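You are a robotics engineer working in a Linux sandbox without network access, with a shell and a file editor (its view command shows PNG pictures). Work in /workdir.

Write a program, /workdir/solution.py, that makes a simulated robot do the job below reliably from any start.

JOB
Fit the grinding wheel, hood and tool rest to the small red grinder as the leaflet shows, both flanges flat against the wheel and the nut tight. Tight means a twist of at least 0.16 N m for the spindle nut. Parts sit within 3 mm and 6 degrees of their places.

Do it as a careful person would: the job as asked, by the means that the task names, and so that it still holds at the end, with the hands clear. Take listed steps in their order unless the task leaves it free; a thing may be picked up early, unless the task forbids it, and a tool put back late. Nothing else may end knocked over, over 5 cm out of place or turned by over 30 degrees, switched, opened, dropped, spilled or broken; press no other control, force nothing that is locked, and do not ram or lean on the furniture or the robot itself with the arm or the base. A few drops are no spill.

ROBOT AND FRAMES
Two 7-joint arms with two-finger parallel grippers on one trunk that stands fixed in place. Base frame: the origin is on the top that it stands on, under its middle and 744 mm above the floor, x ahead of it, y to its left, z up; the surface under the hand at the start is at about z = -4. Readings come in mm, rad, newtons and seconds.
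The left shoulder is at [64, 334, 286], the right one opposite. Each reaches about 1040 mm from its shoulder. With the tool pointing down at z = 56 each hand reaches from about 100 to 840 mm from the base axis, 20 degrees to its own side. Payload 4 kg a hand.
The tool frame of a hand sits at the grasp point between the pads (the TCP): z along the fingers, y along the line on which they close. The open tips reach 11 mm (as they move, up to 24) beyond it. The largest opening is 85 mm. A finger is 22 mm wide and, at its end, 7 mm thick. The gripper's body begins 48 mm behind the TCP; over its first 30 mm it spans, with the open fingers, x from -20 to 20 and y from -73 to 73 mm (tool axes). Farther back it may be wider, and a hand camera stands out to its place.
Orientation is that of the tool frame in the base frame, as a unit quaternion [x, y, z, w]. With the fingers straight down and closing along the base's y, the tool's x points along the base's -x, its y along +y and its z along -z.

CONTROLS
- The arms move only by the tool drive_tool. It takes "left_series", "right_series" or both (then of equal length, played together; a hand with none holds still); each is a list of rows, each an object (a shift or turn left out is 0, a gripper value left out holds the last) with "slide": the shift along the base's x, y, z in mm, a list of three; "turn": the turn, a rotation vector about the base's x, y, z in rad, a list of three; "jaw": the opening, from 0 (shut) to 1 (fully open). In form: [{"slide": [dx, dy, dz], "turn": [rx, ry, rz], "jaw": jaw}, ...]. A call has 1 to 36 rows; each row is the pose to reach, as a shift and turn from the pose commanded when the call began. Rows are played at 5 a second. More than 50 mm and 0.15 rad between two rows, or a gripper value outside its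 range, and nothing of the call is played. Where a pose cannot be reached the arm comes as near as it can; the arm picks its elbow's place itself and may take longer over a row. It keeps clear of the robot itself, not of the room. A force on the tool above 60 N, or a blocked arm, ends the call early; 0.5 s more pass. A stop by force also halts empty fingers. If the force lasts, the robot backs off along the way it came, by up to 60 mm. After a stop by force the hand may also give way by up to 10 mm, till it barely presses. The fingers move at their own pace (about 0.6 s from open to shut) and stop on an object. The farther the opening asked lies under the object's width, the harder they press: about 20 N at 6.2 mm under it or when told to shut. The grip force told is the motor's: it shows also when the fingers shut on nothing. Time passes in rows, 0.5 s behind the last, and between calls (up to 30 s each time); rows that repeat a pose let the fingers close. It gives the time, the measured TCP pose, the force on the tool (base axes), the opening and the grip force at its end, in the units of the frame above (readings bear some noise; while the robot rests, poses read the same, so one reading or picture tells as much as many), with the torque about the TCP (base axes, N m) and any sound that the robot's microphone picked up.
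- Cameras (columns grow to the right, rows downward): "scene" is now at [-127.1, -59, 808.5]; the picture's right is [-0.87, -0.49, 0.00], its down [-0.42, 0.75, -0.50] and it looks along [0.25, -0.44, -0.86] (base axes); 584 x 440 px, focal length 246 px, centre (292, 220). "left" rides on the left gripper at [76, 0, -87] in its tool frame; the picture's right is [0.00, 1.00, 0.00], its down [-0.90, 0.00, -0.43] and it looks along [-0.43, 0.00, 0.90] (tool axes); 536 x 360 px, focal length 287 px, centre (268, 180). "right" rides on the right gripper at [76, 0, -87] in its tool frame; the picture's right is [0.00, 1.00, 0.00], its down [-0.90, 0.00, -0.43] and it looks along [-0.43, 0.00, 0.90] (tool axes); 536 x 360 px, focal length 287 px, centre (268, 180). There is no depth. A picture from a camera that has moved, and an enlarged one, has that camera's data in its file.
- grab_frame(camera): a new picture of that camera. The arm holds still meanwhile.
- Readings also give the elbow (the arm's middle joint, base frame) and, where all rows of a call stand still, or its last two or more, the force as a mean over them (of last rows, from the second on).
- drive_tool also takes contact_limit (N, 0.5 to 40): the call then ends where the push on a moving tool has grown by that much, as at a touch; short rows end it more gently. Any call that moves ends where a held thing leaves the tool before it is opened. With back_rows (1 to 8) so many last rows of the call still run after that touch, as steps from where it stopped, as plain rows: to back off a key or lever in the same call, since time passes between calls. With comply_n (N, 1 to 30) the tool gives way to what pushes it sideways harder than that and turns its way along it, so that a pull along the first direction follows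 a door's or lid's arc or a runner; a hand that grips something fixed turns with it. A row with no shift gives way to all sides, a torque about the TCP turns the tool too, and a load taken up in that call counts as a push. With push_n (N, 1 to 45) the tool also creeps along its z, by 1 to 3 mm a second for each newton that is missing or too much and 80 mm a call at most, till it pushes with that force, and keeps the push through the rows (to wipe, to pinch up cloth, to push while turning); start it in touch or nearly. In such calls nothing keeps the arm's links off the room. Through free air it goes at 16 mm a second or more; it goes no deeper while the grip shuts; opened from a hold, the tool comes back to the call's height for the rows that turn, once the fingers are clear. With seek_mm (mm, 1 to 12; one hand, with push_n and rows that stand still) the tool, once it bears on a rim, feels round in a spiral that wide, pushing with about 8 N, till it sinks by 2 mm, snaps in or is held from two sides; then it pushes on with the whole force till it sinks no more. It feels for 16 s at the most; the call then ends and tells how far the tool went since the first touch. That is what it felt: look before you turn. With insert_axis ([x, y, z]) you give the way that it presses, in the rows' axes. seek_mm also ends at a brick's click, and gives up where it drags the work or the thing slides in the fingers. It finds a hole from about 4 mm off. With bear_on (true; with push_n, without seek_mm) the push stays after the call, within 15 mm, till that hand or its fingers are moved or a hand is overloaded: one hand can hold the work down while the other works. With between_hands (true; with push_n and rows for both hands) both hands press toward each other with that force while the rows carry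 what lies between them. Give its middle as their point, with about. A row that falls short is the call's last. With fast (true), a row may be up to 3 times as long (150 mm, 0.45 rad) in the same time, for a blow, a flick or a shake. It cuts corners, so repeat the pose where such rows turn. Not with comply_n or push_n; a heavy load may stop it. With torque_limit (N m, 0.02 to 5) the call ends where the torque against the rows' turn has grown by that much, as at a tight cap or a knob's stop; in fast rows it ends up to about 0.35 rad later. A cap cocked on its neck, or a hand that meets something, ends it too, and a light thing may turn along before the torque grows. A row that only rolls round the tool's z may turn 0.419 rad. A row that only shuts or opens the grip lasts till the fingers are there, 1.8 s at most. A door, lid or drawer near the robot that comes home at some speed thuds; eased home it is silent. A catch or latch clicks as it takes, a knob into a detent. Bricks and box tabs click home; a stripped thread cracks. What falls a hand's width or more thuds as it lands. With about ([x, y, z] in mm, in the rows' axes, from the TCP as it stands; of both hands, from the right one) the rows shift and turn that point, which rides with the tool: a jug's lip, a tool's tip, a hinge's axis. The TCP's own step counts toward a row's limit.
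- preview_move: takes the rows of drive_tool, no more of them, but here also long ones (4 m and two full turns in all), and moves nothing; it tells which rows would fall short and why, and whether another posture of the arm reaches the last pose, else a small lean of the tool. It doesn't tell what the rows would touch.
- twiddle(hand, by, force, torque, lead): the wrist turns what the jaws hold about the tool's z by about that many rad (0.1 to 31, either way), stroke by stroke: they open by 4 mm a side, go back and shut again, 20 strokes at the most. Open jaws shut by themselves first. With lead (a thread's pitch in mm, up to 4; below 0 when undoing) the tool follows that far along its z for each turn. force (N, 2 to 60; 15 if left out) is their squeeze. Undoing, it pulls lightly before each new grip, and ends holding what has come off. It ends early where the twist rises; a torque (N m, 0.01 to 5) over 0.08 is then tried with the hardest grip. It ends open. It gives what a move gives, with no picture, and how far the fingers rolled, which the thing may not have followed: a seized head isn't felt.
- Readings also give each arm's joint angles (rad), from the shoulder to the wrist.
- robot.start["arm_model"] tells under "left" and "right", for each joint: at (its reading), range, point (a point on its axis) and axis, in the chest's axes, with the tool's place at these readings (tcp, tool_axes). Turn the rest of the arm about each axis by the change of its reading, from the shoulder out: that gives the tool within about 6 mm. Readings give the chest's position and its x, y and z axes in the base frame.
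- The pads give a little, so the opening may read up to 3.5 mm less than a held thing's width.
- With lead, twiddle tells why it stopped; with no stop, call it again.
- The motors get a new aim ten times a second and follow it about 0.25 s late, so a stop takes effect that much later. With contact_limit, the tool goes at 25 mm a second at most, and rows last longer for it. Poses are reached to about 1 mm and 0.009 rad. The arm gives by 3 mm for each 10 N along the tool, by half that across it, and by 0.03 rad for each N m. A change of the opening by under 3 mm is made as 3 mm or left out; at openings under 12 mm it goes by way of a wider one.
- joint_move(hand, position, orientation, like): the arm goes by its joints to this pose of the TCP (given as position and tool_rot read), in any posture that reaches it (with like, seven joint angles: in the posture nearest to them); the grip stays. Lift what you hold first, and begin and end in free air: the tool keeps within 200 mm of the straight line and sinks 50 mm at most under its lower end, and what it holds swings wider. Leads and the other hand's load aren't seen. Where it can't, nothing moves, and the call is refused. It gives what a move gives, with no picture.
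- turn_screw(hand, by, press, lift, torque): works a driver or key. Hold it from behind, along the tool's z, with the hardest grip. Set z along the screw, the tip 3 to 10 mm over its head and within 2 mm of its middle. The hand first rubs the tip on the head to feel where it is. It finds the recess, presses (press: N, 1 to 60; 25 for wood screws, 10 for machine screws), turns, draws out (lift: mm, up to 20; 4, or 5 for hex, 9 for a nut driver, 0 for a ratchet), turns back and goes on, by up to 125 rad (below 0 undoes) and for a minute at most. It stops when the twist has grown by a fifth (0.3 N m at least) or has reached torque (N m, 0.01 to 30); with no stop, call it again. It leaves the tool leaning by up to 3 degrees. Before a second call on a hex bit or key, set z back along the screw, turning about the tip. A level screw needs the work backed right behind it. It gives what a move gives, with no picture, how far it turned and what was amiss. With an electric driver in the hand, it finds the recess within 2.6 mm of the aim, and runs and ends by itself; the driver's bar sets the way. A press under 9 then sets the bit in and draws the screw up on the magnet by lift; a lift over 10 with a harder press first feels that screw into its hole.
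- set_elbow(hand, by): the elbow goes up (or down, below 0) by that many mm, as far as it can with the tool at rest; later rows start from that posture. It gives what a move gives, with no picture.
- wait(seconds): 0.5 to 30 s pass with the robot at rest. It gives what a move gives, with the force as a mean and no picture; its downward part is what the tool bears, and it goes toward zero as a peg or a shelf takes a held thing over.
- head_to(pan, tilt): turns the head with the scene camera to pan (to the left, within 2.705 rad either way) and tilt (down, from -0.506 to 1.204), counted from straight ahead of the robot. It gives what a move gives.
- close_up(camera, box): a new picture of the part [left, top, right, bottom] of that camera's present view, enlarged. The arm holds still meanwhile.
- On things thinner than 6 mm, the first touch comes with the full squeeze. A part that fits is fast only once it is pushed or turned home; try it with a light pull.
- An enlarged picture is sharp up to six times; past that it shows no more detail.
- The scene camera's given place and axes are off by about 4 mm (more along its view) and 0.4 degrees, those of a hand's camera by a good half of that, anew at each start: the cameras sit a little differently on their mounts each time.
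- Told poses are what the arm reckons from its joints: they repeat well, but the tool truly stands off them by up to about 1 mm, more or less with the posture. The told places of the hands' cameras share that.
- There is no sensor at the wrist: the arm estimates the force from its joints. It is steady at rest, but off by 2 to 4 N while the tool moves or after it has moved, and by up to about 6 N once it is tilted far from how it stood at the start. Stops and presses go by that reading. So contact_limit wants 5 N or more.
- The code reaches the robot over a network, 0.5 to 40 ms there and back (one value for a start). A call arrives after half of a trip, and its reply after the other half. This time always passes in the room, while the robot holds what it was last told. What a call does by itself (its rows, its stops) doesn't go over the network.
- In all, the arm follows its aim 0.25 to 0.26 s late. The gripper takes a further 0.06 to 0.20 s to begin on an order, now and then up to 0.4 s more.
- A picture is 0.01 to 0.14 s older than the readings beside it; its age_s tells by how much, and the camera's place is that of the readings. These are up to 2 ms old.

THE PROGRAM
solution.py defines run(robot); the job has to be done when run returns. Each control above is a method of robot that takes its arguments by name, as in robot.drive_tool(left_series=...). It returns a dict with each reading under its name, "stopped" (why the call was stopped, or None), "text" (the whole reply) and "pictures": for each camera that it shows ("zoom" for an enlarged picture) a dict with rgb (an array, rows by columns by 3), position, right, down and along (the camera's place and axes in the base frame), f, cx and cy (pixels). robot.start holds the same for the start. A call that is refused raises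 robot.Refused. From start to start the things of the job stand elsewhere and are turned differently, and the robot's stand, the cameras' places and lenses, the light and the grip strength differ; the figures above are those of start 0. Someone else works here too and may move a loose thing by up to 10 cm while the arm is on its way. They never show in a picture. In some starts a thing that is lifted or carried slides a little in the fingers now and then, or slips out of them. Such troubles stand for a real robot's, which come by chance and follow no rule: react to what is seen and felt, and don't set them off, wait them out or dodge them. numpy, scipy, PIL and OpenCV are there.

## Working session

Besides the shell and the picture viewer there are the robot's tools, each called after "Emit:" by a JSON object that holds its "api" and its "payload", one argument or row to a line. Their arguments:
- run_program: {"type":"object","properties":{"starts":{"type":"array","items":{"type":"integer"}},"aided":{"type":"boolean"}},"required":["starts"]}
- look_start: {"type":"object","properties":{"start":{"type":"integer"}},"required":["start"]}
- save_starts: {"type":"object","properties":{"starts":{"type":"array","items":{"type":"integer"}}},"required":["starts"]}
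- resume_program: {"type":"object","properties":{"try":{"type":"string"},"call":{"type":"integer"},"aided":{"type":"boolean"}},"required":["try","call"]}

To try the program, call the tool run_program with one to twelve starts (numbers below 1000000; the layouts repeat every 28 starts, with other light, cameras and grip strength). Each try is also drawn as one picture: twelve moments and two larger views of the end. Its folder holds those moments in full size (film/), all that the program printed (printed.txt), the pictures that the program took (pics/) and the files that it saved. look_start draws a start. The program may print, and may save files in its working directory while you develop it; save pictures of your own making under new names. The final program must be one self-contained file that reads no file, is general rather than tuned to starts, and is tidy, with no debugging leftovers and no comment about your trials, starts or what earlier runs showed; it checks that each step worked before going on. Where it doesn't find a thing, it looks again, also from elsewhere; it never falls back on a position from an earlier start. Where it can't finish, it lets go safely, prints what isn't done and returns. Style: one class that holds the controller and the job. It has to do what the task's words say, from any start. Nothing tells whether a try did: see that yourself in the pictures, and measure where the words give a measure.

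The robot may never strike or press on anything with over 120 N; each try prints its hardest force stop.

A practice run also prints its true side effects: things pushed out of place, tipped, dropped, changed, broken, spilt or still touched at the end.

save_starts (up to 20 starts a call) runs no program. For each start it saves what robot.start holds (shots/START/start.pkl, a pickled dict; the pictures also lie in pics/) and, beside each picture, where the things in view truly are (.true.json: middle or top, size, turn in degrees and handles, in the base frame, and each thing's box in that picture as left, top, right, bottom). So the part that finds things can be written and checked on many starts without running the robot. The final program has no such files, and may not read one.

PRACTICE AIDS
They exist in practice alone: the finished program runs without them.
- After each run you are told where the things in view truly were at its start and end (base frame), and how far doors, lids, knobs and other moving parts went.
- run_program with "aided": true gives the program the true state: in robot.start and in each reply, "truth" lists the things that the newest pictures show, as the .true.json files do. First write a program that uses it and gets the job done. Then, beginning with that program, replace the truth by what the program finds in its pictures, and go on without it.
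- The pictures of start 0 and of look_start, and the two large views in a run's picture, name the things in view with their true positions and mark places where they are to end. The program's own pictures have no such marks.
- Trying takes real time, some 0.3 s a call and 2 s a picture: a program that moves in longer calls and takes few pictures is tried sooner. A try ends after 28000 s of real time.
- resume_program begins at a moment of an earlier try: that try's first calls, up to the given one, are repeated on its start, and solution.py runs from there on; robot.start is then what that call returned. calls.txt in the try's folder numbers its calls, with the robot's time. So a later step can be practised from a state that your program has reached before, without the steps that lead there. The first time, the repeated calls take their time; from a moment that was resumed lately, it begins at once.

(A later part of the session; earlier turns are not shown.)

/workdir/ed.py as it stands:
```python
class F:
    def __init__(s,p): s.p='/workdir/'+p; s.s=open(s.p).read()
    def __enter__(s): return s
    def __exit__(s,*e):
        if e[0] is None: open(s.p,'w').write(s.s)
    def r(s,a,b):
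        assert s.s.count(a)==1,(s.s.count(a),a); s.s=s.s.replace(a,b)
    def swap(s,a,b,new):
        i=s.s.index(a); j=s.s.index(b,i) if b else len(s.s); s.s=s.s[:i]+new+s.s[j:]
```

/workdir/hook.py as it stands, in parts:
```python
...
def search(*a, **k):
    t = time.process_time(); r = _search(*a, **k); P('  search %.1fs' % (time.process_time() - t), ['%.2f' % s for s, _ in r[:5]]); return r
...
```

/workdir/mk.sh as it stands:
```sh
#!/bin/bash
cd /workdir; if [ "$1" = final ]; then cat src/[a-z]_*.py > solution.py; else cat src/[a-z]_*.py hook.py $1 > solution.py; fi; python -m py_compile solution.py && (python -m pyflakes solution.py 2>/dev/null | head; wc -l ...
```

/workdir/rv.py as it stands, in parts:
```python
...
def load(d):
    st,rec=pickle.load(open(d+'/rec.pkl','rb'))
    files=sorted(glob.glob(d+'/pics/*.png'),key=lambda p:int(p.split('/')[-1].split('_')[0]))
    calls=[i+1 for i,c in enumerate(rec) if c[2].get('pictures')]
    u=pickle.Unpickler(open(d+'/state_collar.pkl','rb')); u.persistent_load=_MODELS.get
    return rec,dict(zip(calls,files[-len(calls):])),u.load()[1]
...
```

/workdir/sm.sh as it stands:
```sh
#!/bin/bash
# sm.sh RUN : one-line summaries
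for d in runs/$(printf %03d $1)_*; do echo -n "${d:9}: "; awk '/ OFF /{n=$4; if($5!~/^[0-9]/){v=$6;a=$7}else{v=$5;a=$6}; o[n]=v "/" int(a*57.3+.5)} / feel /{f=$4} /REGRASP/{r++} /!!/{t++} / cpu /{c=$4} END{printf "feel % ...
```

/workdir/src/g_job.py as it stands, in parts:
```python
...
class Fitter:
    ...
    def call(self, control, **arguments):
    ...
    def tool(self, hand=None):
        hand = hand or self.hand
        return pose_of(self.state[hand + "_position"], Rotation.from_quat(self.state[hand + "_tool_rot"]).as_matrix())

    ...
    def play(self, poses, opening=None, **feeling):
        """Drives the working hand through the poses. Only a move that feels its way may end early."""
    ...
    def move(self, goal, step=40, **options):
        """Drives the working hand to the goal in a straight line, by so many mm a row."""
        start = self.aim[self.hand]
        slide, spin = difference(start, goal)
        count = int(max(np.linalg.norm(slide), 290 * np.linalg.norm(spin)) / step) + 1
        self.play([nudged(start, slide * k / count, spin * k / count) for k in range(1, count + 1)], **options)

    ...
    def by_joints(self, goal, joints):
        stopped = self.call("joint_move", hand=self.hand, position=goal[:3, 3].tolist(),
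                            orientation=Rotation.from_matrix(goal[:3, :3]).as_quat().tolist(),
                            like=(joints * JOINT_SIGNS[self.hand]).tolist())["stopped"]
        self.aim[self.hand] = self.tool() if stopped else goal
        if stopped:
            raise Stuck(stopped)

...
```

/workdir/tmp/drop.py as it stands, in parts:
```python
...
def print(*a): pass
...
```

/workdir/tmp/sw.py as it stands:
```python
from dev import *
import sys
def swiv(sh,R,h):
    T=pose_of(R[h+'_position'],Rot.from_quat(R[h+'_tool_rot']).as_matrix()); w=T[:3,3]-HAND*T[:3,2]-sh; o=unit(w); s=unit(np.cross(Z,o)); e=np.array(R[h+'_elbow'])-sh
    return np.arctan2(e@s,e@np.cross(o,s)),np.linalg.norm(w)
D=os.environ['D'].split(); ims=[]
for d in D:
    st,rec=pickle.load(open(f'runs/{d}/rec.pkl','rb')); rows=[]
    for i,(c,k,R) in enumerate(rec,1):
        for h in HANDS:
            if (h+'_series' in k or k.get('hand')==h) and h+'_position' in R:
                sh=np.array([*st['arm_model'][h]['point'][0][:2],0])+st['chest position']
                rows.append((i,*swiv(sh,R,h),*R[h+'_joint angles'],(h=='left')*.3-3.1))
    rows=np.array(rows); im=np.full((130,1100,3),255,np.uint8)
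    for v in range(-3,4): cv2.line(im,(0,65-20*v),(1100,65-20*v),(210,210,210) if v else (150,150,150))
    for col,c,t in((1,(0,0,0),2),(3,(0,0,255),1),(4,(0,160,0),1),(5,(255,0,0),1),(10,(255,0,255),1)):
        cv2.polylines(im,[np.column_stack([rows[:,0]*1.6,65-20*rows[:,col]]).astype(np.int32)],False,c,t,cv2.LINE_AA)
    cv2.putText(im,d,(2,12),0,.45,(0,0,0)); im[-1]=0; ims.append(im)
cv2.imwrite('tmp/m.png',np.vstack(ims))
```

View /workdir/tmp/m.png

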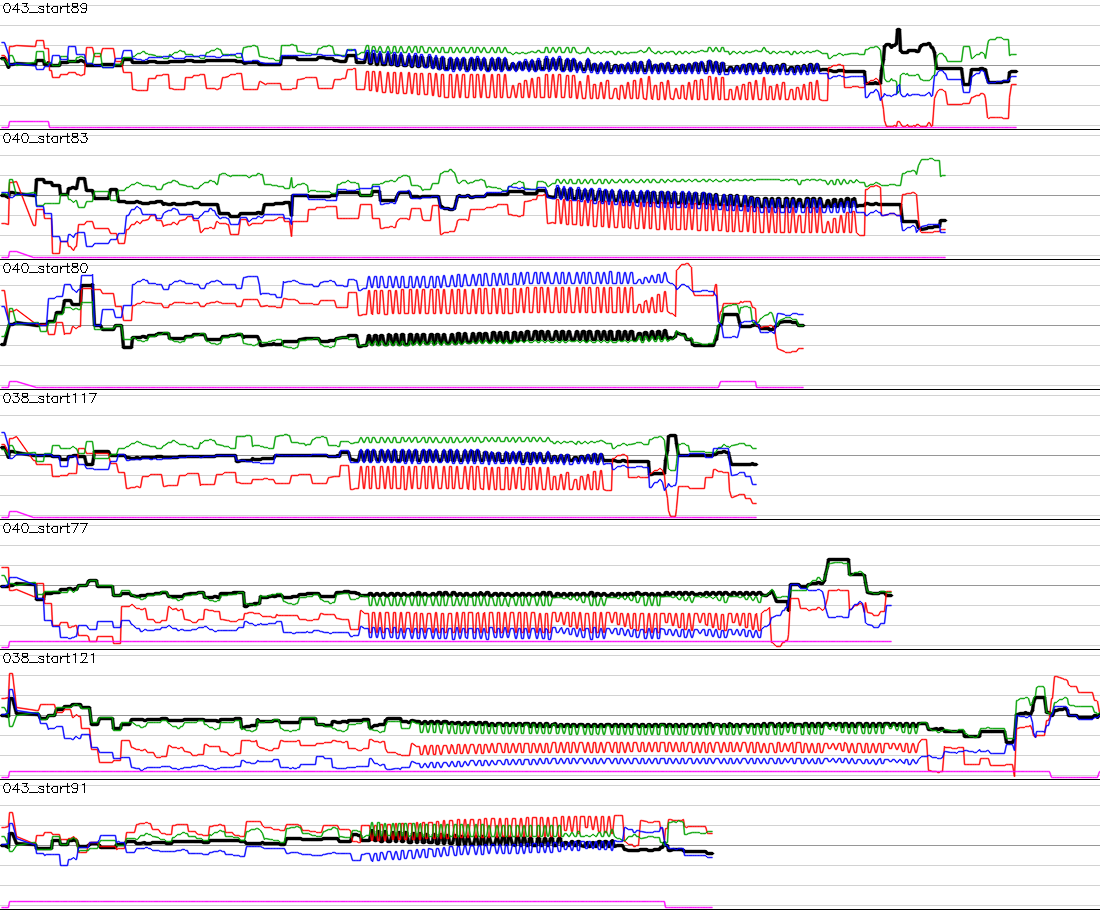

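```bash
cd /workdir && python - <<'E'
import pickle
st,rec=pickle.load(open('runs/043_start89/rec.pkl','rb'))
K=[rec[i-1][1] for i in range(551,555)]
open('solution.py','w').write('import numpy as np\nK=%r\n'%K+'''
def run(robot):
    def p(n,R): print(n,R['time_s'],np.round(R['right_position'],1),np.round(R['right_elbow']),np.round(R['right_joint angles'],2),[l for l in R['text'].split('\\n') if not l.startswith(('left','right','chest','head','time'))])
    p('start',robot.start)
    for k in K:
        p('elbow',robot.set_elbow(hand='right',by=300))
        p('drive',robot.drive_tool(**k))
    p('elbow',robot.set_elbow(hand='right',by=300))
    p('elbow',robot.set_elbow(hand='right',by=300))
''')
E
```

```text
(no output)
```

Emit:
{"api": "resume_program", "payload": {
  "try": "043_start89",
  "call": 550
}}

```text
start 89: the program ran to its end; ended at 847 s after 10 calls; force stops 0; side effects: wf rest is still touched; picture: runs/044_start89/film.png
truly, at the start (base frame, mm): spacer collar middle [111.0, -740.0, 17.0], turned 13.0 degrees; wheel flange middle [121.0, -780.0, 29.0], turned -167.0 degrees; grinding wheel middle [164.0, -966.0, 66.0], turned 13.0 degrees; wheel flange middle [143.0, -874.0, 29.0], turned 13.0 degrees; tool rest middle [227.0, -299.0, 25.0], turned -89.0 degrees; wheel hood middle [358.0, -194.0, 66.0], turned -81.0 degrees; spindle nut middle [152.0, -914.0, 22.0], turned 13.0 degrees; burnt clutch shoe middle [375.0, -69.0, 6.0], turned -80.0 degrees; burnt clutch shoe middle [371.0, 6.0, 6.0], turned -87.0 degrees; leaflet middle [498.0, -657.0, 122.0], turned -108.0 degrees; relined clutch shoe middle [231.0, -79.0, 6.0], turned -91.0 degrees; relined clutch shoe middle [368.0, 79.0, 6.0], turned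 -100.0 degrees; relined clutch shoe middle [226.0, -4.0, 6.0], turned -82.0 degrees; peg holder middle [424.0, -238.0, 13.0], turned -81.0 degrees; knurled nut middle [373.0, 151.0, 3.0], turned -87.0 degrees
truly, at the end (base frame, mm): spacer collar middle [298.0, -588.0, 93.0], turned 3.0 degrees; wheel flange middle [299.0, -600.0, 93.0], turned -177.0 degrees; grinding wheel middle [300.0, -612.0, 92.0], turned 3.0 degrees; tool rest middle [220.0, -616.0, 179.0], turned -87.0 degrees; wheel hood middle [320.0, -611.0, 100.0], turned -87.0 degrees; spindle nut middle [301.0, -636.0, 93.0], turned -177.0 degrees; leaflet middle [498.0, -657.0, 122.0], turned -108.0 degrees; wheel rack middle [139.0, -858.0, 12.0], turned -77.0 degrees
start 812.0 [ 230.3 -298.8  208.7] [ 193. -569.  606.] [-1.02  0.72 -1.77  2.2   0.49  1.37  2.1 ] []
elbow 814.4 [ 230.3 -298.8  208.5] [  91. -398.  700.] [-1.01  0.19 -1.26  2.2   0.12  1.17  2.82] []
drive 822.1 [ 211.  -361.7  206.7] [  48. -323.  706.] [-1.11 -0.01 -0.93  2.27  0.03  1.13  1.65] []
elbow 823.0 [ 211.  -361.2  206. ] [  48. -324.  707.] [-1.11 -0.01 -0.93  2.27  0.03  1.13  1.64] []
drive 830.7 [ 209.2 -425.9  205.3] [  56. -338.  707.] [-1.17  0.02 -0.76  2.24  0.13  1.1   0.13] []
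elbow 831.5 [ 208.8 -425.9  205.6] [  55. -337.  707.] [-1.17  0.02 -0.76  2.25  0.13  1.1   0.14] []
drive 839.2 [ 224.1 -522.9  206.6] [  81. -400.  700.] [-1.19  0.18 -0.59  2.09  0.28  1.12 -1.43] []
elbow 840.1 [ 224.1 -522.8  206.7] [  81. -400.  700.] [-1.19  0.18 -0.59  2.09  0.28  1.12 -1.43] []
drive 845.8 [ 222.5 -616.   208. ] [ 112. -443.  688.] [-1.09  0.3  -0.3   1.9   0.32  1.16 -2.44] []
elbow 846.6 [ 222.3 -615.8  208.1] [ 112. -443.  688.] [-1.09  0.3  -0.3   1.9   0.32  1.15 -2.44] []
elbow 847.5 [ 222.3 -615.8  208.1] [ 112. -443.  688.] [-1.09  0.3  -0.3   1.9   0.32  1.15 -2.44] []
```

```bash
cd /workdir && cat > solution.py <<'E'
import numpy as np
def run(robot):
    def p(n,R): print(n,R['time_s'],np.round(R['right_position'],1),np.round(R['right_tool_rot'],3),np.round(R['right_elbow']),np.round(R['right_contact_force']),[l[:150] for l in R['text'].split('\n') if not l.startswith(('left','right','chest','head','time'))])
    def still(): return robot.drive_tool(right_series=[{}]*3)
    p('start',still())
    for k in range(3):
        for j in range(3):
            robot.set_elbow(hand='right',by=-120); robot.drive_tool(right_series=[{'slide':[30,0,10]}]);  R=robot.set_elbow(hand='right',by=500); robot.drive_tool(right_series=[{'slide':[-30,0,-10]}])
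        p('still',still())
    p('far',robot.drive_tool(right_series=[{'slide':[0,0,45*k]} for k in range(1,14)]))
    p('elbow',robot.set_elbow(hand='right',by=500))
    p('back',robot.drive_tool(right_series=[{'slide':[0,0,-45*k]} for k in range(1,6)]))
E
```

```text
(no output)
```

Emit:
{"api": "resume_program", "payload": {
  "try": "043_start89",
  "call": 550
}}

```text
start 89: the program crashed; ended at 816 s after 4 calls; force stops 0; side effects: wf rest is still touched; picture: runs/045_start89/film.png
truly, at the start (base frame, mm): spacer collar middle [111.0, -740.0, 17.0], turned 13.0 degrees; wheel flange middle [121.0, -780.0, 29.0], turned -167.0 degrees; grinding wheel middle [164.0, -966.0, 66.0], turned 13.0 degrees; wheel flange middle [143.0, -874.0, 29.0], turned 13.0 degrees; tool rest middle [227.0, -299.0, 25.0], turned -89.0 degrees; wheel hood middle [358.0, -194.0, 66.0], turned -81.0 degrees; spindle nut middle [152.0, -914.0, 22.0], turned 13.0 degrees; burnt clutch shoe middle [375.0, -69.0, 6.0], turned -80.0 degrees; burnt clutch shoe middle [371.0, 6.0, 6.0], turned -87.0 degrees; leaflet middle [498.0, -657.0, 122.0], turned -108.0 degrees; relined clutch shoe middle [231.0, -79.0, 6.0], turned -91.0 degrees; relined clutch shoe middle [368.0, 79.0, 6.0], turned -100.0 degrees; relined clutch shoe middle [226.0, -4.0, 6.0], turned -82.0 degrees; peg holder middle [424.0, -238.0, 13.0], turned -81.0 degrees; knurled nut middle [373.0, 151.0, 3.0], turned -87.0 degrees
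truly, at the end (base frame, mm): wheel flange middle [299.0, -600.0, 93.0], turned -177.0 degrees; grinding wheel middle [300.0, -612.0, 92.0], turned 3.0 degrees; tool rest middle [257.0, -299.0, 190.0], turned -90.0 degrees; wheel hood middle [320.0, -611.0, 100.0], turned -87.0 degrees; peg holder middle [424.0, -238.0, 13.0], turned -81.0 degrees; relined clutch shoe middle [231.0, -79.0, 6.0], turned -91.0 degrees; burnt clutch shoe middle [375.0, -69.0, 6.0], turned -80.0 degrees; relined clutch shoe middle [226.0, -4.0, 6.0], turned -82.0 degrees; burnt clutch shoe middle [371.0, 6.0, 6.0], turned -87.0 degrees; relined clutch shoe middle [368.0, 79.0, 6.0], turned -100.0 degrees; leaflet middle [498.0, -657.0, 122.0], turned -108.0 degrees
start 813.2 [ 230.3 -298.8  208.5] [-0.004  0.99   0.    -0.142] [ 193. -569.  606.] [ 1. -2. -2.] []
Traceback (most recent call last):
  File "solution.py", line 8, in run
    robot.set_elbow(hand='right',by=-120); robot.drive_tool(right_series=[{'slide':[30,0,10]}]);  R=robot.set_elbow(hand='right',by=500); robot.drive_tool(right_series=[{'slide':[-30,0,-10]}])
                                                                                                    ~~~~~~~~~~~~~~~^^^^^^^^^^^^^^^^^^^^^
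Refused: 500 is not a number from -400 to 400
```

```bash
cd /workdir && sed -i 's/by=500/by=400/g' solution.py
```

```text
(no output)
```

Emit:
{"api": "resume_program", "payload": {
  "try": "043_start89",
  "call": 550
}}

```text
start 89: the program ran to its end; ended at 888 s after 43 calls; force stops 0; side effects: wf rest is still touched; picture: runs/046_start89/film.png
truly, at the start (base frame, mm): spacer collar middle [111.0, -740.0, 17.0], turned 13.0 degrees; wheel flange middle [121.0, -780.0, 29.0], turned -167.0 degrees; grinding wheel middle [164.0, -966.0, 66.0], turned 13.0 degrees; wheel flange middle [143.0, -874.0, 29.0], turned 13.0 degrees; tool rest middle [227.0, -299.0, 25.0], turned -89.0 degrees; wheel hood middle [358.0, -194.0, 66.0], turned -81.0 degrees; spindle nut middle [152.0, -914.0, 22.0], turned 13.0 degrees; burnt clutch shoe middle [375.0, -69.0, 6.0], turned -80.0 degrees; burnt clutch shoe middle [371.0, 6.0, 6.0], turned -87.0 degrees; leaflet middle [498.0, -657.0, 122.0], turned -108.0 degrees; relined clutch shoe middle [231.0, -79.0, 6.0], turned -91.0 degrees; relined clutch shoe middle [368.0, 79.0, 6.0], turned -100.0 degrees; relined clutch shoe middle [226.0, -4.0, 6.0], turned -82.0 degrees; peg holder middle [424.0, -238.0, 13.0], turned -81.0 degrees; knurled nut middle [373.0, 151.0, 3.0], turned -87.0 degrees
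truly, at the end (base frame, mm): wheel flange middle [299.0, -600.0, 93.0], turned -177.0 degrees; grinding wheel middle [300.0, -612.0, 92.0], turned 3.0 degrees; tool rest middle [227.0, -299.0, 215.0], turned -90.0 degrees; wheel hood middle [320.0, -611.0, 100.0], turned -87.0 degrees; peg holder middle [424.0, -238.0, 13.0], turned -81.0 degrees; relined clutch shoe middle [231.0, -79.0, 6.0], turned -91.0 degrees; burnt clutch shoe middle [375.0, -69.0, 6.0], turned -80.0 degrees; relined clutch shoe middle [226.0, -4.0, 6.0], turned -82.0 degrees; burnt clutch shoe middle [371.0, 6.0, 6.0], turned -87.0 degrees
start 813.2 [ 230.3 -298.8  208.5] [-0.004  0.99   0.    -0.142] [ 193. -569.  606.] [ 1. -2. -2.] []
still 835.7 [ 230.3 -298.5  208.2] [-0.004  0.99   0.    -0.142] [  83. -361.  705.] [ 1.  0. -1.] []
still 859.0 [ 230.7 -298.8  207.8] [-0.004  0.99   0.    -0.142] [  84. -366.  705.] [ 1.  0. -1.] []
still 881.4 [ 230.5 -299.   208.2] [-0.004  0.99   0.    -0.142] [  82. -358.  705.] [ 3. -2. -1.] []
far 885.4 [ 230.2 -298.6  467.8] [-0.004  0.99   0.    -0.142] [  12. -344.  704.] [-0.  0. -3.] []
elbow 886.2 [ 230.2 -298.7  467.8] [-0.004  0.99   0.    -0.142] [  12. -344.  704.] [-0.  0. -3.] []
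back 887.9 [ 229.8 -298.3  243.6] [-0.004  0.99   0.    -0.142] [  52. -337.  707.] [ 0. -3. -1.] []
```

```bash
cd /workdir && python - <<'E'
from ed import F
with F('src/g_job.py') as f:
    f.r('''            self.move(poses[0], step)
            self.play(poses[1:], opening)
''','''            self.move(poses[0], step)
            self.call("set_elbow", hand=self.hand, by=400)  # an elbow left to one side winds the shoulder up
            self.play(poses[1:], opening)
''')
    f.r('''            self.by_joints(self.aim[self.hand], joints)
''','''            goal, self.aim[self.hand] = self.aim[self.hand], self.tool()
            self.by_joints(goal, joints)
''')
E
./mk.sh; awk 'length>120' src/*.py
```

```text
1841 solution.py
```

Emit:
{"api": "run_program", "payload": {
  "starts": [89,83,80,117,77,121,69,57],
  "aided": true
}}

```text
start 89: the program ran to its end; ended at 812 s after 537 calls; force stops 0; side effects: none; picture: runs/047_start89/film.png
truly, at the start (base frame, mm): spacer collar middle [111.0, -740.0, 17.0], turned 13.0 degrees; wheel flange middle [121.0, -780.0, 29.0], turned -167.0 degrees; grinding wheel middle [164.0, -966.0, 66.0], turned 13.0 degrees; wheel flange middle [143.0, -874.0, 29.0], turned 13.0 degrees; tool rest middle [227.0, -299.0, 25.0], turned -89.0 degrees; wheel hood middle [358.0, -194.0, 66.0], turned -81.0 degrees; spindle nut middle [152.0, -914.0, 22.0], turned 13.0 degrees; burnt clutch shoe middle [375.0, -69.0, 6.0], turned -80.0 degrees; burnt clutch shoe middle [371.0, 6.0, 6.0], turned -87.0 degrees; leaflet middle [498.0, -657.0, 122.0], turned -108.0 degrees; relined clutch shoe middle [231.0, -79.0, 6.0], turned -91.0 degrees; relined clutch shoe middle [368.0, 79.0, 6.0], turned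 -100.0 degrees; relined clutch shoe middle [226.0, -4.0, 6.0], turned -82.0 degrees; peg holder middle [424.0, -238.0, 13.0], turned -81.0 degrees; knurled nut middle [373.0, 151.0, 3.0], turned -87.0 degrees
truly, at the end (base frame, mm): spacer collar middle [298.0, -588.0, 93.0], turned 3.0 degrees; wheel flange middle [299.0, -600.0, 93.0], turned -177.0 degrees; reducing bush middle [300.0, -612.0, 93.0], turned 3.0 degrees; grinding wheel middle [300.0, -612.0, 92.0], turned 3.0 degrees; wheel flange middle [300.0, -625.0, 93.0], turned 3.0 degrees; tool rest middle [221.0, -617.0, 69.0], turned -87.0 degrees; wheel hood middle [320.0, -612.0, 100.0], turned -87.0 degrees; spindle nut middle [301.0, -636.0, 93.0], turned -177.0 degrees; leaflet middle [498.0, -657.0, 122.0], turned -108.0 degrees; wheel rack middle [139.0, -858.0, 12.0], turned -77.0 degrees

start 83: the program ran to its end; ended at 765 s after 499 calls; force stops 0; side effects: none; picture: runs/047_start83/film.png
truly, at the start (base frame, mm): spacer collar middle [247.0, -565.0, 15.0], turned -22.0 degrees; wheel flange middle [232.0, -602.0, 27.0], turned 158.0 degrees; reducing bush middle [215.0, -644.0, 13.0], turned -22.0 degrees; grinding wheel middle [161.0, -776.0, 63.0], turned -22.0 degrees; wheel flange middle [196.0, -690.0, 27.0], turned -22.0 degrees; tool rest middle [214.0, -108.0, 10.0], turned 44.0 degrees; wheel hood middle [196.0, -41.0, 63.0], turned -70.0 degrees; spindle nut middle [180.0, -727.0, 20.0], turned -22.0 degrees; wheel rack middle [202.0, -675.0, 10.0], turned -112.0 degrees; burnt clutch shoe middle [365.0, 122.0, 4.0], turned -79.0 degrees; peg holder middle [269.0, -69.0, 11.0], turned -70.0 degrees; burnt clutch shoe middle [360.0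, 197.0, 4.0], turned -86.0 degrees
truly, at the end (base frame, mm): spacer collar middle [298.0, -397.0, 89.0], turned 4.0 degrees; wheel flange middle [299.0, -408.0, 89.0], turned -176.0 degrees; grinding wheel middle [300.0, -420.0, 89.0], turned 4.0 degrees; tool rest middle [222.0, -426.0, 65.0], turned -86.0 degrees; wheel hood middle [319.0, -419.0, 96.0], turned -86.0 degrees; spindle nut middle [301.0, -444.0, 90.0], turned -176.0 degrees; leaflet middle [541.0, -456.0, 121.0], turned -75.0 degrees; wheel rack middle [202.0, -674.0, 10.0], turned -112.0 degrees

start 80: the program ran to its end; ended at 840 s after 532 calls; force stops 0; side effects: none; picture: runs/047_start80/film.png
truly, at the start (base frame, mm): wheel flange middle [139.0, -771.0, 31.0], turned 176.0 degrees; grinding wheel middle [124.0, -963.0, 68.0], turned -4.0 degrees; wheel flange middle [131.0, -868.0, 31.0], turned -4.0 degrees; tool rest middle [199.0, -263.0, 37.0], turned -128.0 degrees; wheel hood middle [137.0, -158.0, 68.0], turned -74.0 degrees; spindle nut middle [128.0, -909.0, 24.0], turned -4.0 degrees; leaflet middle [521.0, 234.0, 142.0], turned -93.0 degrees; burnt clutch shoe middle [307.0, -67.0, 8.0], turned -86.0 degrees; burnt clutch shoe middle [311.0, 8.0, 8.0], turned -93.0 degrees; relined clutch shoe middle [315.0, 82.0, 8.0], turned -106.0 degrees; knurled nut middle [328.0, 153.0, 5.0], turned -93.0 degrees; peg holder middle [209.0, -193.0, 15.0], turned -74.0 degrees; leaflet middle [418.0, -634.0, 142.0], turned -99.0 degrees
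truly, at the end (base frame, mm): spacer collar middle [177.0, -575.0, 95.0], turned -3.0 degrees; grinding wheel middle [176.0, -599.0, 94.0], turned -3.0 degrees; tool rest middle [96.0, -595.0, 71.0], turned -93.0 degrees; wheel hood middle [196.0, -601.0, 102.0], turned -93.0 degrees; spindle nut middle [175.0, -623.0, 95.0], turned -3.0 degrees; leaflet middle [418.0, -634.0, 142.0], turned -99.0 degrees; wheel rack middle [133.0, -851.0, 14.0], turned -94.0 degrees

start 117: the program ran to its end; ended at 716 s after 473 calls; force stops 0; side effects: none; picture: runs/047_start117/film.png
truly, at the start (base frame, mm): wheel flange middle [121.0, -780.0, 29.0], turned -167.0 degrees; grinding wheel middle [164.0, -966.0, 66.0], turned 13.0 degrees; wheel flange middle [143.0, -874.0, 29.0], turned 13.0 degrees; tool rest middle [227.0, -299.0, 25.0], turned -89.0 degrees; wheel hood middle [358.0, -194.0, 66.0], turned -81.0 degrees; spindle nut middle [152.0, -914.0, 22.0], turned 13.0 degrees; leaflet middle [498.0, -657.0, 122.0], turned -108.0 degrees; burnt clutch shoe middle [375.0, -69.0, 6.0], turned -80.0 degrees; burnt clutch shoe middle [371.0, 6.0, 6.0], turned -87.0 degrees; relined clutch shoe middle [231.0, -79.0, 6.0], turned -91.0 degrees; relined clutch shoe middle [368.0, 79.0, 6.0], turned -100.0 degrees; relined clutch shoe middle [226.0, -4.0, 6.0], turned -82.0 degrees; peg holder middle [424.0, -238.0, 13.0], turned -81.0 degrees; knurled nut middle [373.0, 151.0, 3.0], turned -87.0 degrees
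truly, at the end (base frame, mm): spacer collar middle [298.0, -588.0, 93.0], turned 3.0 degrees; wheel flange middle [299.0, -600.0, 93.0], turned -177.0 degrees; grinding wheel middle [300.0, -612.0, 92.0], turned 3.0 degrees; tool rest middle [221.0, -617.0, 69.0], turned -87.0 degrees; wheel hood middle [320.0, -611.0, 100.0], turned -87.0 degrees; spindle nut middle [301.0, -636.0, 93.0], turned -177.0 degrees; leaflet middle [498.0, -657.0, 122.0], turned -108.0 degrees; wheel rack middle [139.0, -857.0, 12.0], turned -77.0 degrees

start 77: the program ran to its end; ended at 818 s after 561 calls; force stops 0; side effects: none; picture: runs/047_start77/film.png
truly, at the start (base frame, mm): spacer collar middle [125.0, 1.0, 12.0], turned 27.0 degrees; wheel flange middle [144.0, -36.0, 24.0], turned -153.0 degrees; reducing bush middle [165.0, -77.0, 10.0], turned 27.0 degrees; grinding wheel middle [231.0, -207.0, 61.0], turned 27.0 degrees; wheel flange middle [188.0, -123.0, 24.0], turned 27.0 degrees; tool rest middle [368.0, 430.0, 20.0], turned -74.0 degrees; wheel hood middle [160.0, 532.0, 61.0], turned -71.0 degrees; spindle nut middle [207.0, -160.0, 17.0], turned 27.0 degrees; leaflet middle [604.0, 111.0, 130.0], turned -96.0 degrees; peg holder middle [234.0, 501.0, 8.0], turned -71.0 degrees; relined clutch shoe middle [281.0, 668.0, 1.0], turned -96.0 degrees; burnt clutch shoe middle [425.0, 660.0, 1.0], turned 95.0 degrees; relined clutch shoe middle [284.0, 743.0, 1.0], turned -87.0 degrees; burnt clutch shoe middle [429.0, 738.0, 1.0], turned -92.0 degrees; wheel rack middle [180.0, -108.0, 7.0], turned -63.0 degrees
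truly, at the end (base frame, mm): spacer collar middle [299.0, 154.0, 88.0], turned -2.0 degrees; grinding wheel middle [298.0, 129.0, 87.0], turned -2.0 degrees; wheel flange middle [298.0, 117.0, 88.0], turned -2.0 degrees; tool rest middle [218.0, 133.0, 64.0], turned -92.0 degrees; wheel hood middle [318.0, 128.0, 95.0], turned -92.0 degrees; spindle nut middle [297.0, 105.0, 89.0], turned 178.0 degrees; wheel rack middle [180.0, -108.0, 7.0], turned -63.0 degrees; leaflet middle [604.0, 111.0, 130.0], turned -96.0 degrees
the inner flange has slipped
the inner flange has slipped
the inner flange has slipped
the bush is not where it should be

start 121: the program ran to its end; ended at 970 s after 661 calls; force stops 0; side effects: none; picture: runs/047_start121/film.png
truly, at the start (base frame, mm): wheel flange middle [189.0, -35.0, 27.0], turned 152.0 degrees; grinding wheel middle [103.0, -200.0, 63.0], turned -28.0 degrees; wheel flange middle [145.0, -119.0, 27.0], turned -28.0 degrees; tool rest middle [566.0, 298.0, 23.0], turned 112.0 degrees; wheel hood middle [499.0, 482.0, 63.0], turned -159.0 degrees; spindle nut middle [127.0, -154.0, 20.0], turned -28.0 degrees; leaflet middle [547.0, 23.0, 118.0], turned -122.0 degrees; peg holder middle [471.0, 409.0, 11.0], turned -159.0 degrees; wheel rack middle [153.0, -104.0, 10.0], turned -118.0 degrees
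truly, at the end (base frame, mm): spacer collar middle [292.0, 135.0, 89.0], turned -41.0 degrees; grinding wheel middle [277.0, 117.0, 88.0], turned -41.0 degrees; wheel flange middle [268.0, 107.0, 89.0], turned -41.0 degrees; tool rest middle [218.0, 167.0, 65.0], turned -131.0 degrees; wheel hood middle [291.0, 104.0, 96.0], turned -131.0 degrees; spindle nut middle [261.0, 99.0, 90.0], turned -41.0 degrees; leaflet middle [552.0, 20.0, 118.0], turned -124.0 degrees; wheel rack middle [153.0, -104.0, 10.0], turned -118.0 degrees; peg holder middle [471.0, 409.0, 11.0], turned -159.0 degrees
the tool rest has slipped

start 69: the program ran to its end; ended at 801 s after 526 calls; force stops 0; side effects: none; picture: runs/047_start69/film.png
truly, at the start (base frame, mm): spacer collar middle [191.0, -4.0, 15.0], turned 11.0 degrees; wheel flange middle [199.0, -44.0, 27.0], turned -169.0 degrees; reducing bush middle [208.0, -89.0, 13.0], turned 11.0 degrees; grinding wheel middle [237.0, -232.0, 64.0], turned 11.0 degrees; wheel flange middle [218.0, -139.0, 27.0], turned 11.0 degrees; tool rest middle [377.0, 493.0, 23.0], turned -101.0 degrees; wheel hood middle [149.0, 569.0, 64.0], turned -95.0 degrees; spindle nut middle [226.0, -180.0, 20.0], turned 11.0 degrees; leaflet middle [541.0, 115.0, 123.0], turned -90.0 degrees; burnt clutch shoe middle [295.0, 678.0, 4.0], turned -77.0 degrees; peg holder middle [204.0, 511.0, 11.0], turned -95.0 degrees; burnt clutch shoe middle [288.0, 752.0, 4.0], turned -84.0 degrees; wheel rack middle [215.0, -123.0, 10.0], turned -79.0 degrees
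truly, at the end (base frame, mm): spacer collar middle [245.0, 156.0, 91.0], turned 6.0 degrees; grinding wheel middle [247.0, 131.0, 90.0], turned 6.0 degrees; wheel flange middle [248.0, 119.0, 91.0], turned 6.0 degrees; tool rest middle [168.0, 123.0, 66.0], turned -84.0 degrees; wheel hood middle [267.0, 133.0, 98.0], turned -84.0 degrees; spindle nut middle [250.0, 107.0, 91.0], turned 6.0 degrees; leaflet middle [541.0, 115.0, 123.0], turned -90.0 degrees; wheel rack middle [215.0, -122.0, 10.0], turned -79.0 degrees

start 57: the program ran to its end; ended at 862 s after 565 calls; force stops 0; side effects: none; picture: runs/047_start57/film.png
truly, at the start (base frame, mm): spacer collar middle [314.0, -565.0, 18.0], turned 21.0 degrees; wheel flange middle [328.0, -602.0, 30.0], turned -159.0 degrees; reducing bush middle [344.0, -644.0, 16.0], turned 21.0 degrees; grinding wheel middle [395.0, -776.0, 66.0], turned 21.0 degrees; wheel flange middle [362.0, -690.0, 30.0], turned 21.0 degrees; tool rest middle [365.0, -175.0, 26.0], turned 89.0 degrees; wheel hood middle [181.0, -71.0, 66.0], turned -107.0 degrees; spindle nut middle [376.0, -728.0, 23.0], turned 21.0 degrees; burnt clutch shoe middle [359.0, 77.0, 9.0], turned -76.0 degrees; peg holder middle [221.0, -137.0, 14.0], turned -107.0 degrees; relined clutch shoe middle [216.0, 58.0, 7.0], turned -87.0 degrees; leaflet middle [603.0, -391.0, 138.0], turned -92.0 degrees; burnt clutch shoe middle [351.0, 151.0, 9.0], turned -83.0 degrees; wheel rack middle [356.0, -675.0, 13.0], turned -69.0 degrees; relined clutch shoe middle [206.0, 133.0, 7.0], turned -78.0 degrees
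truly, at the end (base frame, mm): spacer collar middle [316.0, -444.0, 92.0], turned 7.0 degrees; wheel flange middle [318.0, -455.0, 92.0], turned -173.0 degrees; grinding wheel middle [319.0, -467.0, 91.0], turned 7.0 degrees; wheel flange middle [321.0, -479.0, 92.0], turned 7.0 degrees; tool rest middle [243.0, -476.0, 68.0], turned -82.0 degrees; wheel hood middle [338.0, -463.0, 99.0], turned -83.0 degrees; spindle nut middle [322.0, -490.0, 92.0], turned -173.0 degrees; leaflet middle [603.0, -391.0, 138.0], turned -92.0 degrees; wheel rack middle [356.0, -675.0, 13.0], turned -69.0 degrees; peg holder middle [221.0, -137.0, 14.0], turned -107.0 degrees
the hood is not where it should be
```

```bash
cd /workdir && D="$(cd runs; echo 047*)" python - < tmp/sw.py; grep -c " arrive " runs/047*/log.txt | tr '\n' ' '; ./sm.sh 47 | cut -c1-200; grep -h "note leaflet" runs/047_start121/log.txt runs/043*/log.txt | awk '{print}' | grep -o "ERR \[[^]]*\]" | tr '\n' ' '
```

```text
runs/047_start117/log.txt:0 runs/047_start121/log.txt:0 runs/047_start57/log.txt:0 runs/047_start69/log.txt:0 runs/047_start77/log.txt:0 runs/047_start80/log.txt:0 runs/047_start83/log.txt:0 runs/047_start89/log.txt:0 start117: feel 0.4 inn 0.8/0 nut 0.5/0 whe 1.2/0 bus 1.3/0 hoo 3.8/1 out 1.1/0 too 0.7/0 col 1.2/0 regr 0 tr 0 cpu 74
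   n36 9:-8 9:53 4:14 5:54 6:24 3:36 4:1 5:35 6:38 7:20
start121: feel -0.8 inn 0.5/0 nut 0.4/1 whe 1.7/0 bus 0.5/1 hoo 2.5/1 out 0.3/0 too 0.5/0 col 0.2/1 regr 1 tr 1 cpu 127
   n65 6:-2 6:8 6:15 6:21 6:14 3:23 4:-14 5:37 6:30 6:24
start57: feel -1.6 inn 0.6/0 nut 0.2/0 whe 1.3/0 bus 0.6/0 hoo 3.8/2 out 0.2/0 too 0.7/1 col 0.6/1 regr 0 tr 1 cpu 135
   n38 9:0 9:48 9:20 9:54 5:19 3:44 4:0 5:51 6:34 7:38
start69: feel 0.0 inn 0.6/0 nut 0.3/1 whe 1.5/0 bus 1.4/0 hoo 4.0/1 out 0.6/0 too 0.7/0 col 0.9/1 regr 0 tr 0 cpu 87
   n47 9:11 9:-14 9:18 9:14 9:5 3:-6 4:56 5:32 6:22 7:11
start77: feel 0.1 inn 1.3/0 nut 0.3/0 whe 1.3/0 bus 10.3/0 hoo 2.8/1 out 1.4/0 too 0.7/0 col 0.4/1 regr 0 tr 4 cpu 108
   n38 9:-1 9:12 9:16 9:20 9:15 3:8 4:-3 5:-10 6:21 7:-14
start80: feel 0.0 inn 0.4/0 nut 0.6/0 whe 0.6/0 bus 0.7/0 hoo 2.5/1 out 0.7/0 too 0.6/0 col 0.4/1 regr 1 tr 0 cpu 99
   n44 9:-7 9:1 9:15 9:52 5:14 3:4 4:40 5:75 6:-21 7:55
start83: feel -1.7 inn 1.0/1 nut 0.4/2 whe 1.0/1 bus 1.0/1 hoo 3.6/1 out 0.7/1 too 0.5/0 col 0.6/0 regr 0 tr 0 cpu 72
   n44 9:-14 9:-34 9:-37 9:17 9:15 3:30 4:36 5:20 6:10 7:39
start89: feel -0.5 inn 0.7/0 nut 0.5/1 whe 1.4/1 bus 0.9/0 hoo 3.2/1 out 0.5/0 too 1.1/0 col 0.1/1 regr 0 tr 0 cpu 71
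   n48 6:19 7:32 9:0 9:23 9:44 3:24 4:-11 5:0 6:48 7:19
ERR [-3.4 -0.6  2. ] ERR [ 2.1  3.3 -0.2] ERR [5.9 1.4 0.6] ERR [170.4 837.1   2.9] ERR [10.5 -3.4  3.5] ERR [ 8.  -2.1 -0.2] ERR [ 3.2 -4.8 -0.3] ERR [-2.9 -2.3  0.2] ERR [ 4.  -4.8 -4.7] ERR [ 65.4 911.1   0.2] ERR [ 8.8 -7.8  1.8] ERR [-6.1  2.6  1.5] ERR [-3.6 -6.9  2.6] ERR [ 9.1  3.5 -5.1] ERR [-4.   1.3  2.9] ERR [-2.1 -0.9  2.6] 
```

View /workdir/tmp/m.png

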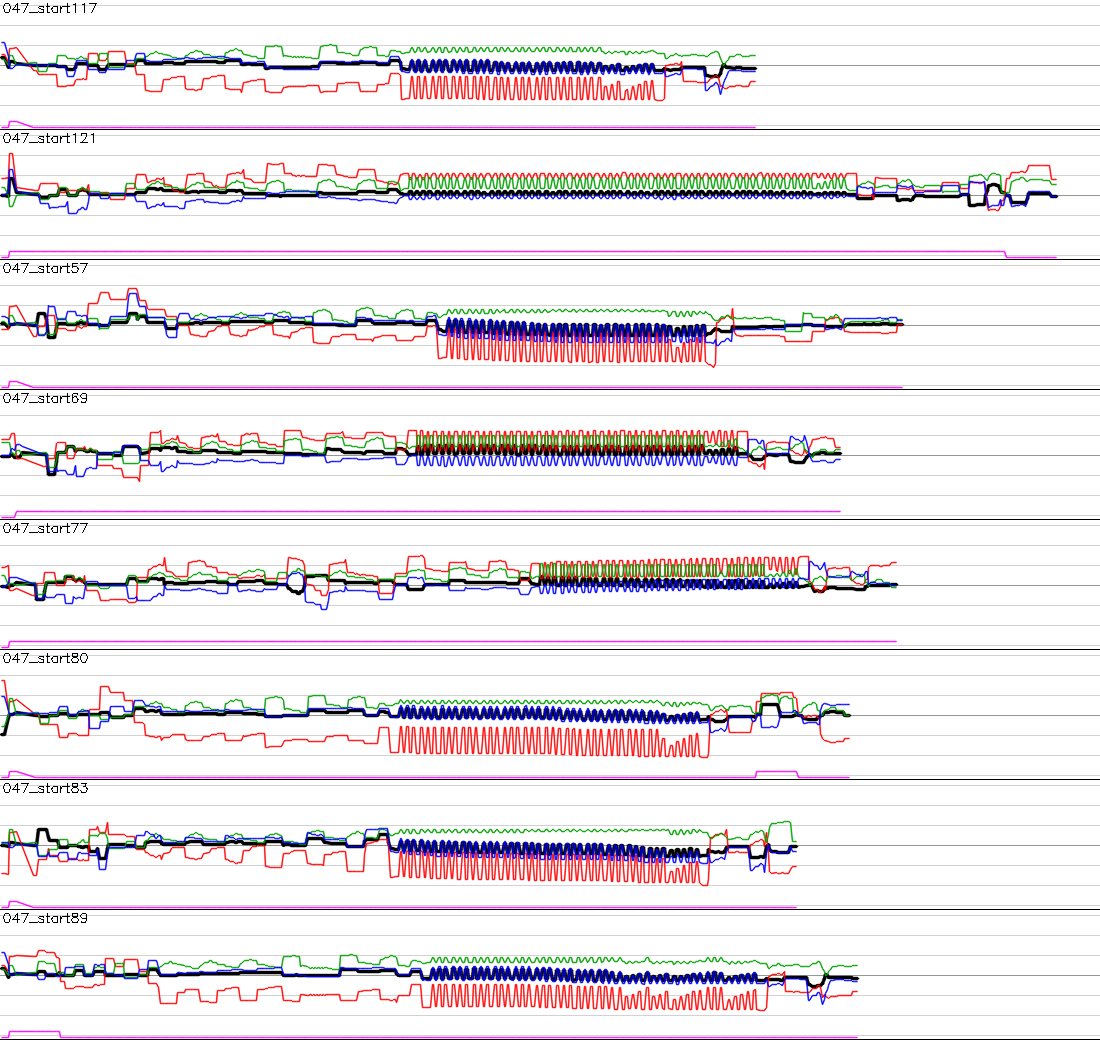

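```bash
cd /workdir; cat tw.py; grep TWISTS runs/047_start77/log.txt; python - <<'E'
import pickle
st,rec=pickle.load(open('runs/047_start77/rec.pkl','rb'))
for c,k,R in rec[::-1]:
    t=[t for t in R.get('truth',[]) if t['name']=='spindle nut']
    if t: print(t, R.keys()); break
E
```

```text
import pickle,numpy as np,sys,re
from scipy.spatial.transform import Rotation as Ro
np.set_printoptions(suppress=True,precision=2,linewidth=200)
for s in (8,11,10,7,2,3):
    st,rec=pickle.load(open(f'runs/021_start{s}/rec.pkl','rb'))
    g=[l for l in open(f'runs/021_start{s}/log.txt') if 'held nut' in l][-1]; m=re.search(r'G \[(.*?)\] y(\S+)',g); G=np.array(m[1].split(),float); A=Ro.from_euler('z',float(m[2]),degrees=True).as_matrix()
    D=[]
    for i in range(len(rec)-2):
        k=rec[i][1]; h=[x for x in('left','right') if x+'_series' in k]
        if not h: continue
        h=h[0]; r=k[h+'_series']; r2=rec[i+2][1].get(h+'_series',[{}])
        if len(r)==1 and r[0].get('jaw')==0 and len(r2)==1 and r2[0].get('jaw',0)>.3:
            a,b,c=rec[i][2],rec[i+1][2],rec[i+2][2]; d=lambda n:(np.array(b[h+'_'+n])-c[h+'_'+n])@A
            rot=(Ro.from_quat(b[h+'_tool_rot'])*Ro.from_quat(c[h+'_tool_rot']).inv()).as_rotvec()@A*1000
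            lev=(np.array(b[h+'_position'])-G)@A/1000
            nut=[t for t in b.get('truth',[]) if t['name']=='spindle nut']
            D.append([*d('contact_force'),*d('torque'),(d('torque')+np.cross(lev,d('contact_force')))[0],*d('position'),rot[0],((nut[0]['centre']-G)@A)[0] if nut else 0])
    D=np.array(D); print(s,len(D))
    if s==8: print(D[[0,1,2,3,4,5,6,7,10,11,-4,-3,-2,-1]])
    F=D[:-5] if len(D)>10 else D; M=np.c_[F[:,:3],np.ones(len(F))]; co=np.linalg.lstsq(M,F[:,6],rcond=None)[0]; print(' coef',co*100,'res',np.std(F[:,6]-M@co),'raw',np.std(F[:,6]))
 501   737 TWISTS 9:-22 9:-29 9:-4 9:-2 9:2 9:17 9:-4 9:-3 9:-3 9:-2 9:-4 9:0 9:-7 9:-3 9:-3 9:1 9:9 9:14 9:-3 9:-13 9:6 9:3 9:-17 9:-6 9:-5 9:34 5:-33 9:-5 9:-1 9:12 9:16 9:20 9:15 3:8 4:-3 5:-10 6:21 7:-14
[{'name': 'spindle nut', 'centre': [297.0, 105.0, 89.0], 'size': [33.0, 32.0, 13.0], 'yaw': 178.0, 'tilt': 90, 'foot_top_z': [66.0, 111.0]}] dict_keys(['stopped', 'text', '2.01 times; it has an f, cx and cy of its own', 'truth', 'pictures'])
```

```bash
cd /workdir && cat > tw2.py <<'E'
import pickle,numpy as np,sys,re,glob
from scipy.spatial.transform import Rotation as Ro
def strokes(d):
    st,rec=pickle.load(open(d+'/rec.pkl','rb'))
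    g=[l for l in open(d+'/log.txt') if 'held nut' in l][-1]; m=re.search(r'G \[(.*?)\] y(\S+)',g); G=np.array(m[1].split(),float); A=Ro.from_euler('z',float(m[2]),degrees=True).as_matrix()
    D=[]
    for i in range(len(rec)-2):
        k=rec[i][1]; h=[x for x in('left','right') if x+'_series' in k]
        if not h: continue
        h=h[0]; r=k[h+'_series']; r2=rec[i+2][1].get(h+'_series',[{}])
        if len(r)==1 and r[0].get('jaw')==0 and len(r2)==1 and r2[0].get('jaw',0)>.3:
            a,b,c=rec[i][2],rec[i+1][2],rec[i+2][2]; df=lambda n:(np.array(b[h+'_'+n])-c[h+'_'+n])@A
            rot=(Ro.from_quat(b[h+'_tool_rot'])*Ro.from_quat(c[h+'_tool_rot']).inv()).as_rotvec()@A*1000
            lev=(np.array(b[h+'_position'])-G)@A/1000
            nut=[t for t in c.get('truth',[]) if t['name']=='spindle nut']
            D.append([len(rec[i+1][1][h+'_series']),100*(df('torque')+np.cross(lev,df('contact_force')))[0],rot[0],10*(b[h+'_gripper_width']-a[h+'_gripper_width']),b[h+'_finger_force'],np.ptp(nut[0]['foot_top_z']) if nut else 0,df('contact_force')[1]])
    return np.array(D)
if __name__=='__main__':
  for d in sys.argv[1:]:
    D=strokes(d)[-18:]; print(d)
    for n,row in zip('rows twist rot dw grip box Fy'.split(),D.T): print('%6s'%n,' '.join('%3d'%round(v) for v in row))
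E
python tw2.py runs/047_start{77,69,121,83}
```

```text
runs/047_start77
  rows   9   9   9   9   9   9   5   9   9   9   9   9   9   3   4   5   6   7
 twist   6   4 -18  -7  -6  35 -33  -5  -2  12  17  20  16   8  -3 -10  21 -14
   rot   1   0   0   0   0  -1   0   1   0   4  12   0   6   7   0   0   0   0
    dw  -3  -3   0   0   0  -3   0  -3   0   0   0  -3  -3   0   0  -9   0   0
  grip  21  21  21  21  21  20  20  20  21  21  20  21  20  21  21  20  20  21
   box  45  45  40  38  45  45  42  46  43  32  45  45  45  45  45  45  45  45
    Fy   1  -1  -1   0   0  -1   0   1   0  -1  -2  -2  -1  -1  -2   0  -2   1
runs/047_start69
  rows   9   9   9   9   9   9   9   9   9   9   9   9   9   3   4   5   6   7
 twist   7 -11  14 -13 -10  -3   5  20  11 -14  18  14   5  -6  57  33  22  12
   rot   0  -2   2   0   0   3   8   3   1   0   8   1   0   0  14   9   3   9
    dw   0   0   0   0   0   0   0   0   6   6   6   6   6   3   3   6   6   0
  grip  37  37  38  38  38  38  38  38  38  38  38  38  38  38  38  38  38  38
   box  34  40  46  44  36  40  46  44  44  44  44  44  44  44  44  44  44  44
    Fy   0   1   0   1   2   1   1   2   2   2   3   2   1   1   0   0   0  -1
runs/047_start121
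  rows   6   6   6   6   6   6   6   6   6   6   6   6   6   3   4   5   6   6
 twist  -3  -7  -6   2   2  21  -2  -1  -2   9  16  22  15  24 -14  38  30  24
   rot   0   0  -5   0   0   0   0   1   0   9   6   0   5   5   5  13   5   6
    dw  -4   0  -5   0  -4   0   0   0   0   9   0   0   0   0  -5  -9   0   0
  grip  33  33  33  32  33  32  33  32  33  33  33  33  32  33  33  33  33  33
   box  33  45  36  45  33  45  37  45  33  39  39  39  39  39  39  39  39  39
    Fy  -1   0  -1   1  -1  -2  -2   0  -1   0   0  -2  -1  -3   0  -1   0  -1
runs/047_start83
  rows   9   9   9   9   9   9   9   9   9   9   9   9   9   3   4   5   6   7
 twist  -2  -3  25  -1  -6  -1 -13 -19 -14 -35 -38  18  15  30  37  21  11  40
   rot  -5  -4  -7  -2   0   0  -1   1   0   0   1   0   1  -1   0   6   1  16
    dw   0  -3   0   0   0   0   0   0   0   0   0   0   3  -6   3   3   0   0
  grip  43  43  43  43  43  43  44  43  43  42  43  42  43  43  42  43  43  43
   box  43  45  40  34  43  45  41  33  43  45  41  45  45  45  45  45  45  45
    Fy  -3  -2  -3   0   0  -1  -1  -1  -2  -1  -2   1  -1  -3  -3  -4   0  -1
```

```bash
cd /workdir && python - <<'E'
import pickle
st,rec=pickle.load(open('runs/047_start77/rec.pkl','rb'))
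for i in range(494,502): print(i,rec[i-1][0],{k:(len(v),v[-1].get('jaw')) for k,v in rec[i-1][1].items() if 'series' in k})
i=max(i for i in range(480,501) if rec[i-1][1].get('left_series',[{}])[0].get('jaw')==0)
rows=rec[i][1]['left_series']; op=rec[i+1][1]['left_series'][0]['jaw']; print(i)
open('solution.py','w').write('import numpy as np\nfrom scipy.spatial.transform import Rotation as Ro\nrows=%r\nop=%r\n'%(rows,op)+'''
def run(robot):
    S=robot.drive_tool(left_series=[{}]); p0=np.array(S['left_position']); r0=Ro.from_quat(S['left_tool_rot'])
    for lim in (.16,.2,.25,.3,.4,.5):
        out=[]
        for jaw in (op,op,0,0,0):
            robot.drive_tool(left_series=[{'jaw':jaw}])
            R=robot.drive_tool(left_series=rows[:5],torque_limit=lim); s=R['stopped']
            R=robot.drive_tool(left_series=[{'jaw':op}])
            d=p0-R['left_position']; w=(r0*Ro.from_quat(R['left_tool_rot']).inv()).as_rotvec()
            out.append('%s:%s%.2f'%('open' if jaw else 'shut','STOP' if s else '',np.linalg.norm(w)))
            robot.drive_tool(left_series=[{'slide':list(d*k/6),'turn':list(w*k/6)} for k in range(1,7)])
        print(lim,*out)
''')
E
```

```text
494 drive_tool {'left_series': (1, 0.5071821730850546)}
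495 drive_tool {'left_series': (6, None)}
496 drive_tool {'left_series': (1, 0.0)}
497 drive_tool {'left_series': (7, None)}
498 drive_tool {'left_series': (1, 0.5071821730850546)}
499 drive_tool {'left_series': (7, None)}
500 close_up {}
501 drive_tool {'left_series': (5, None)}
496
```

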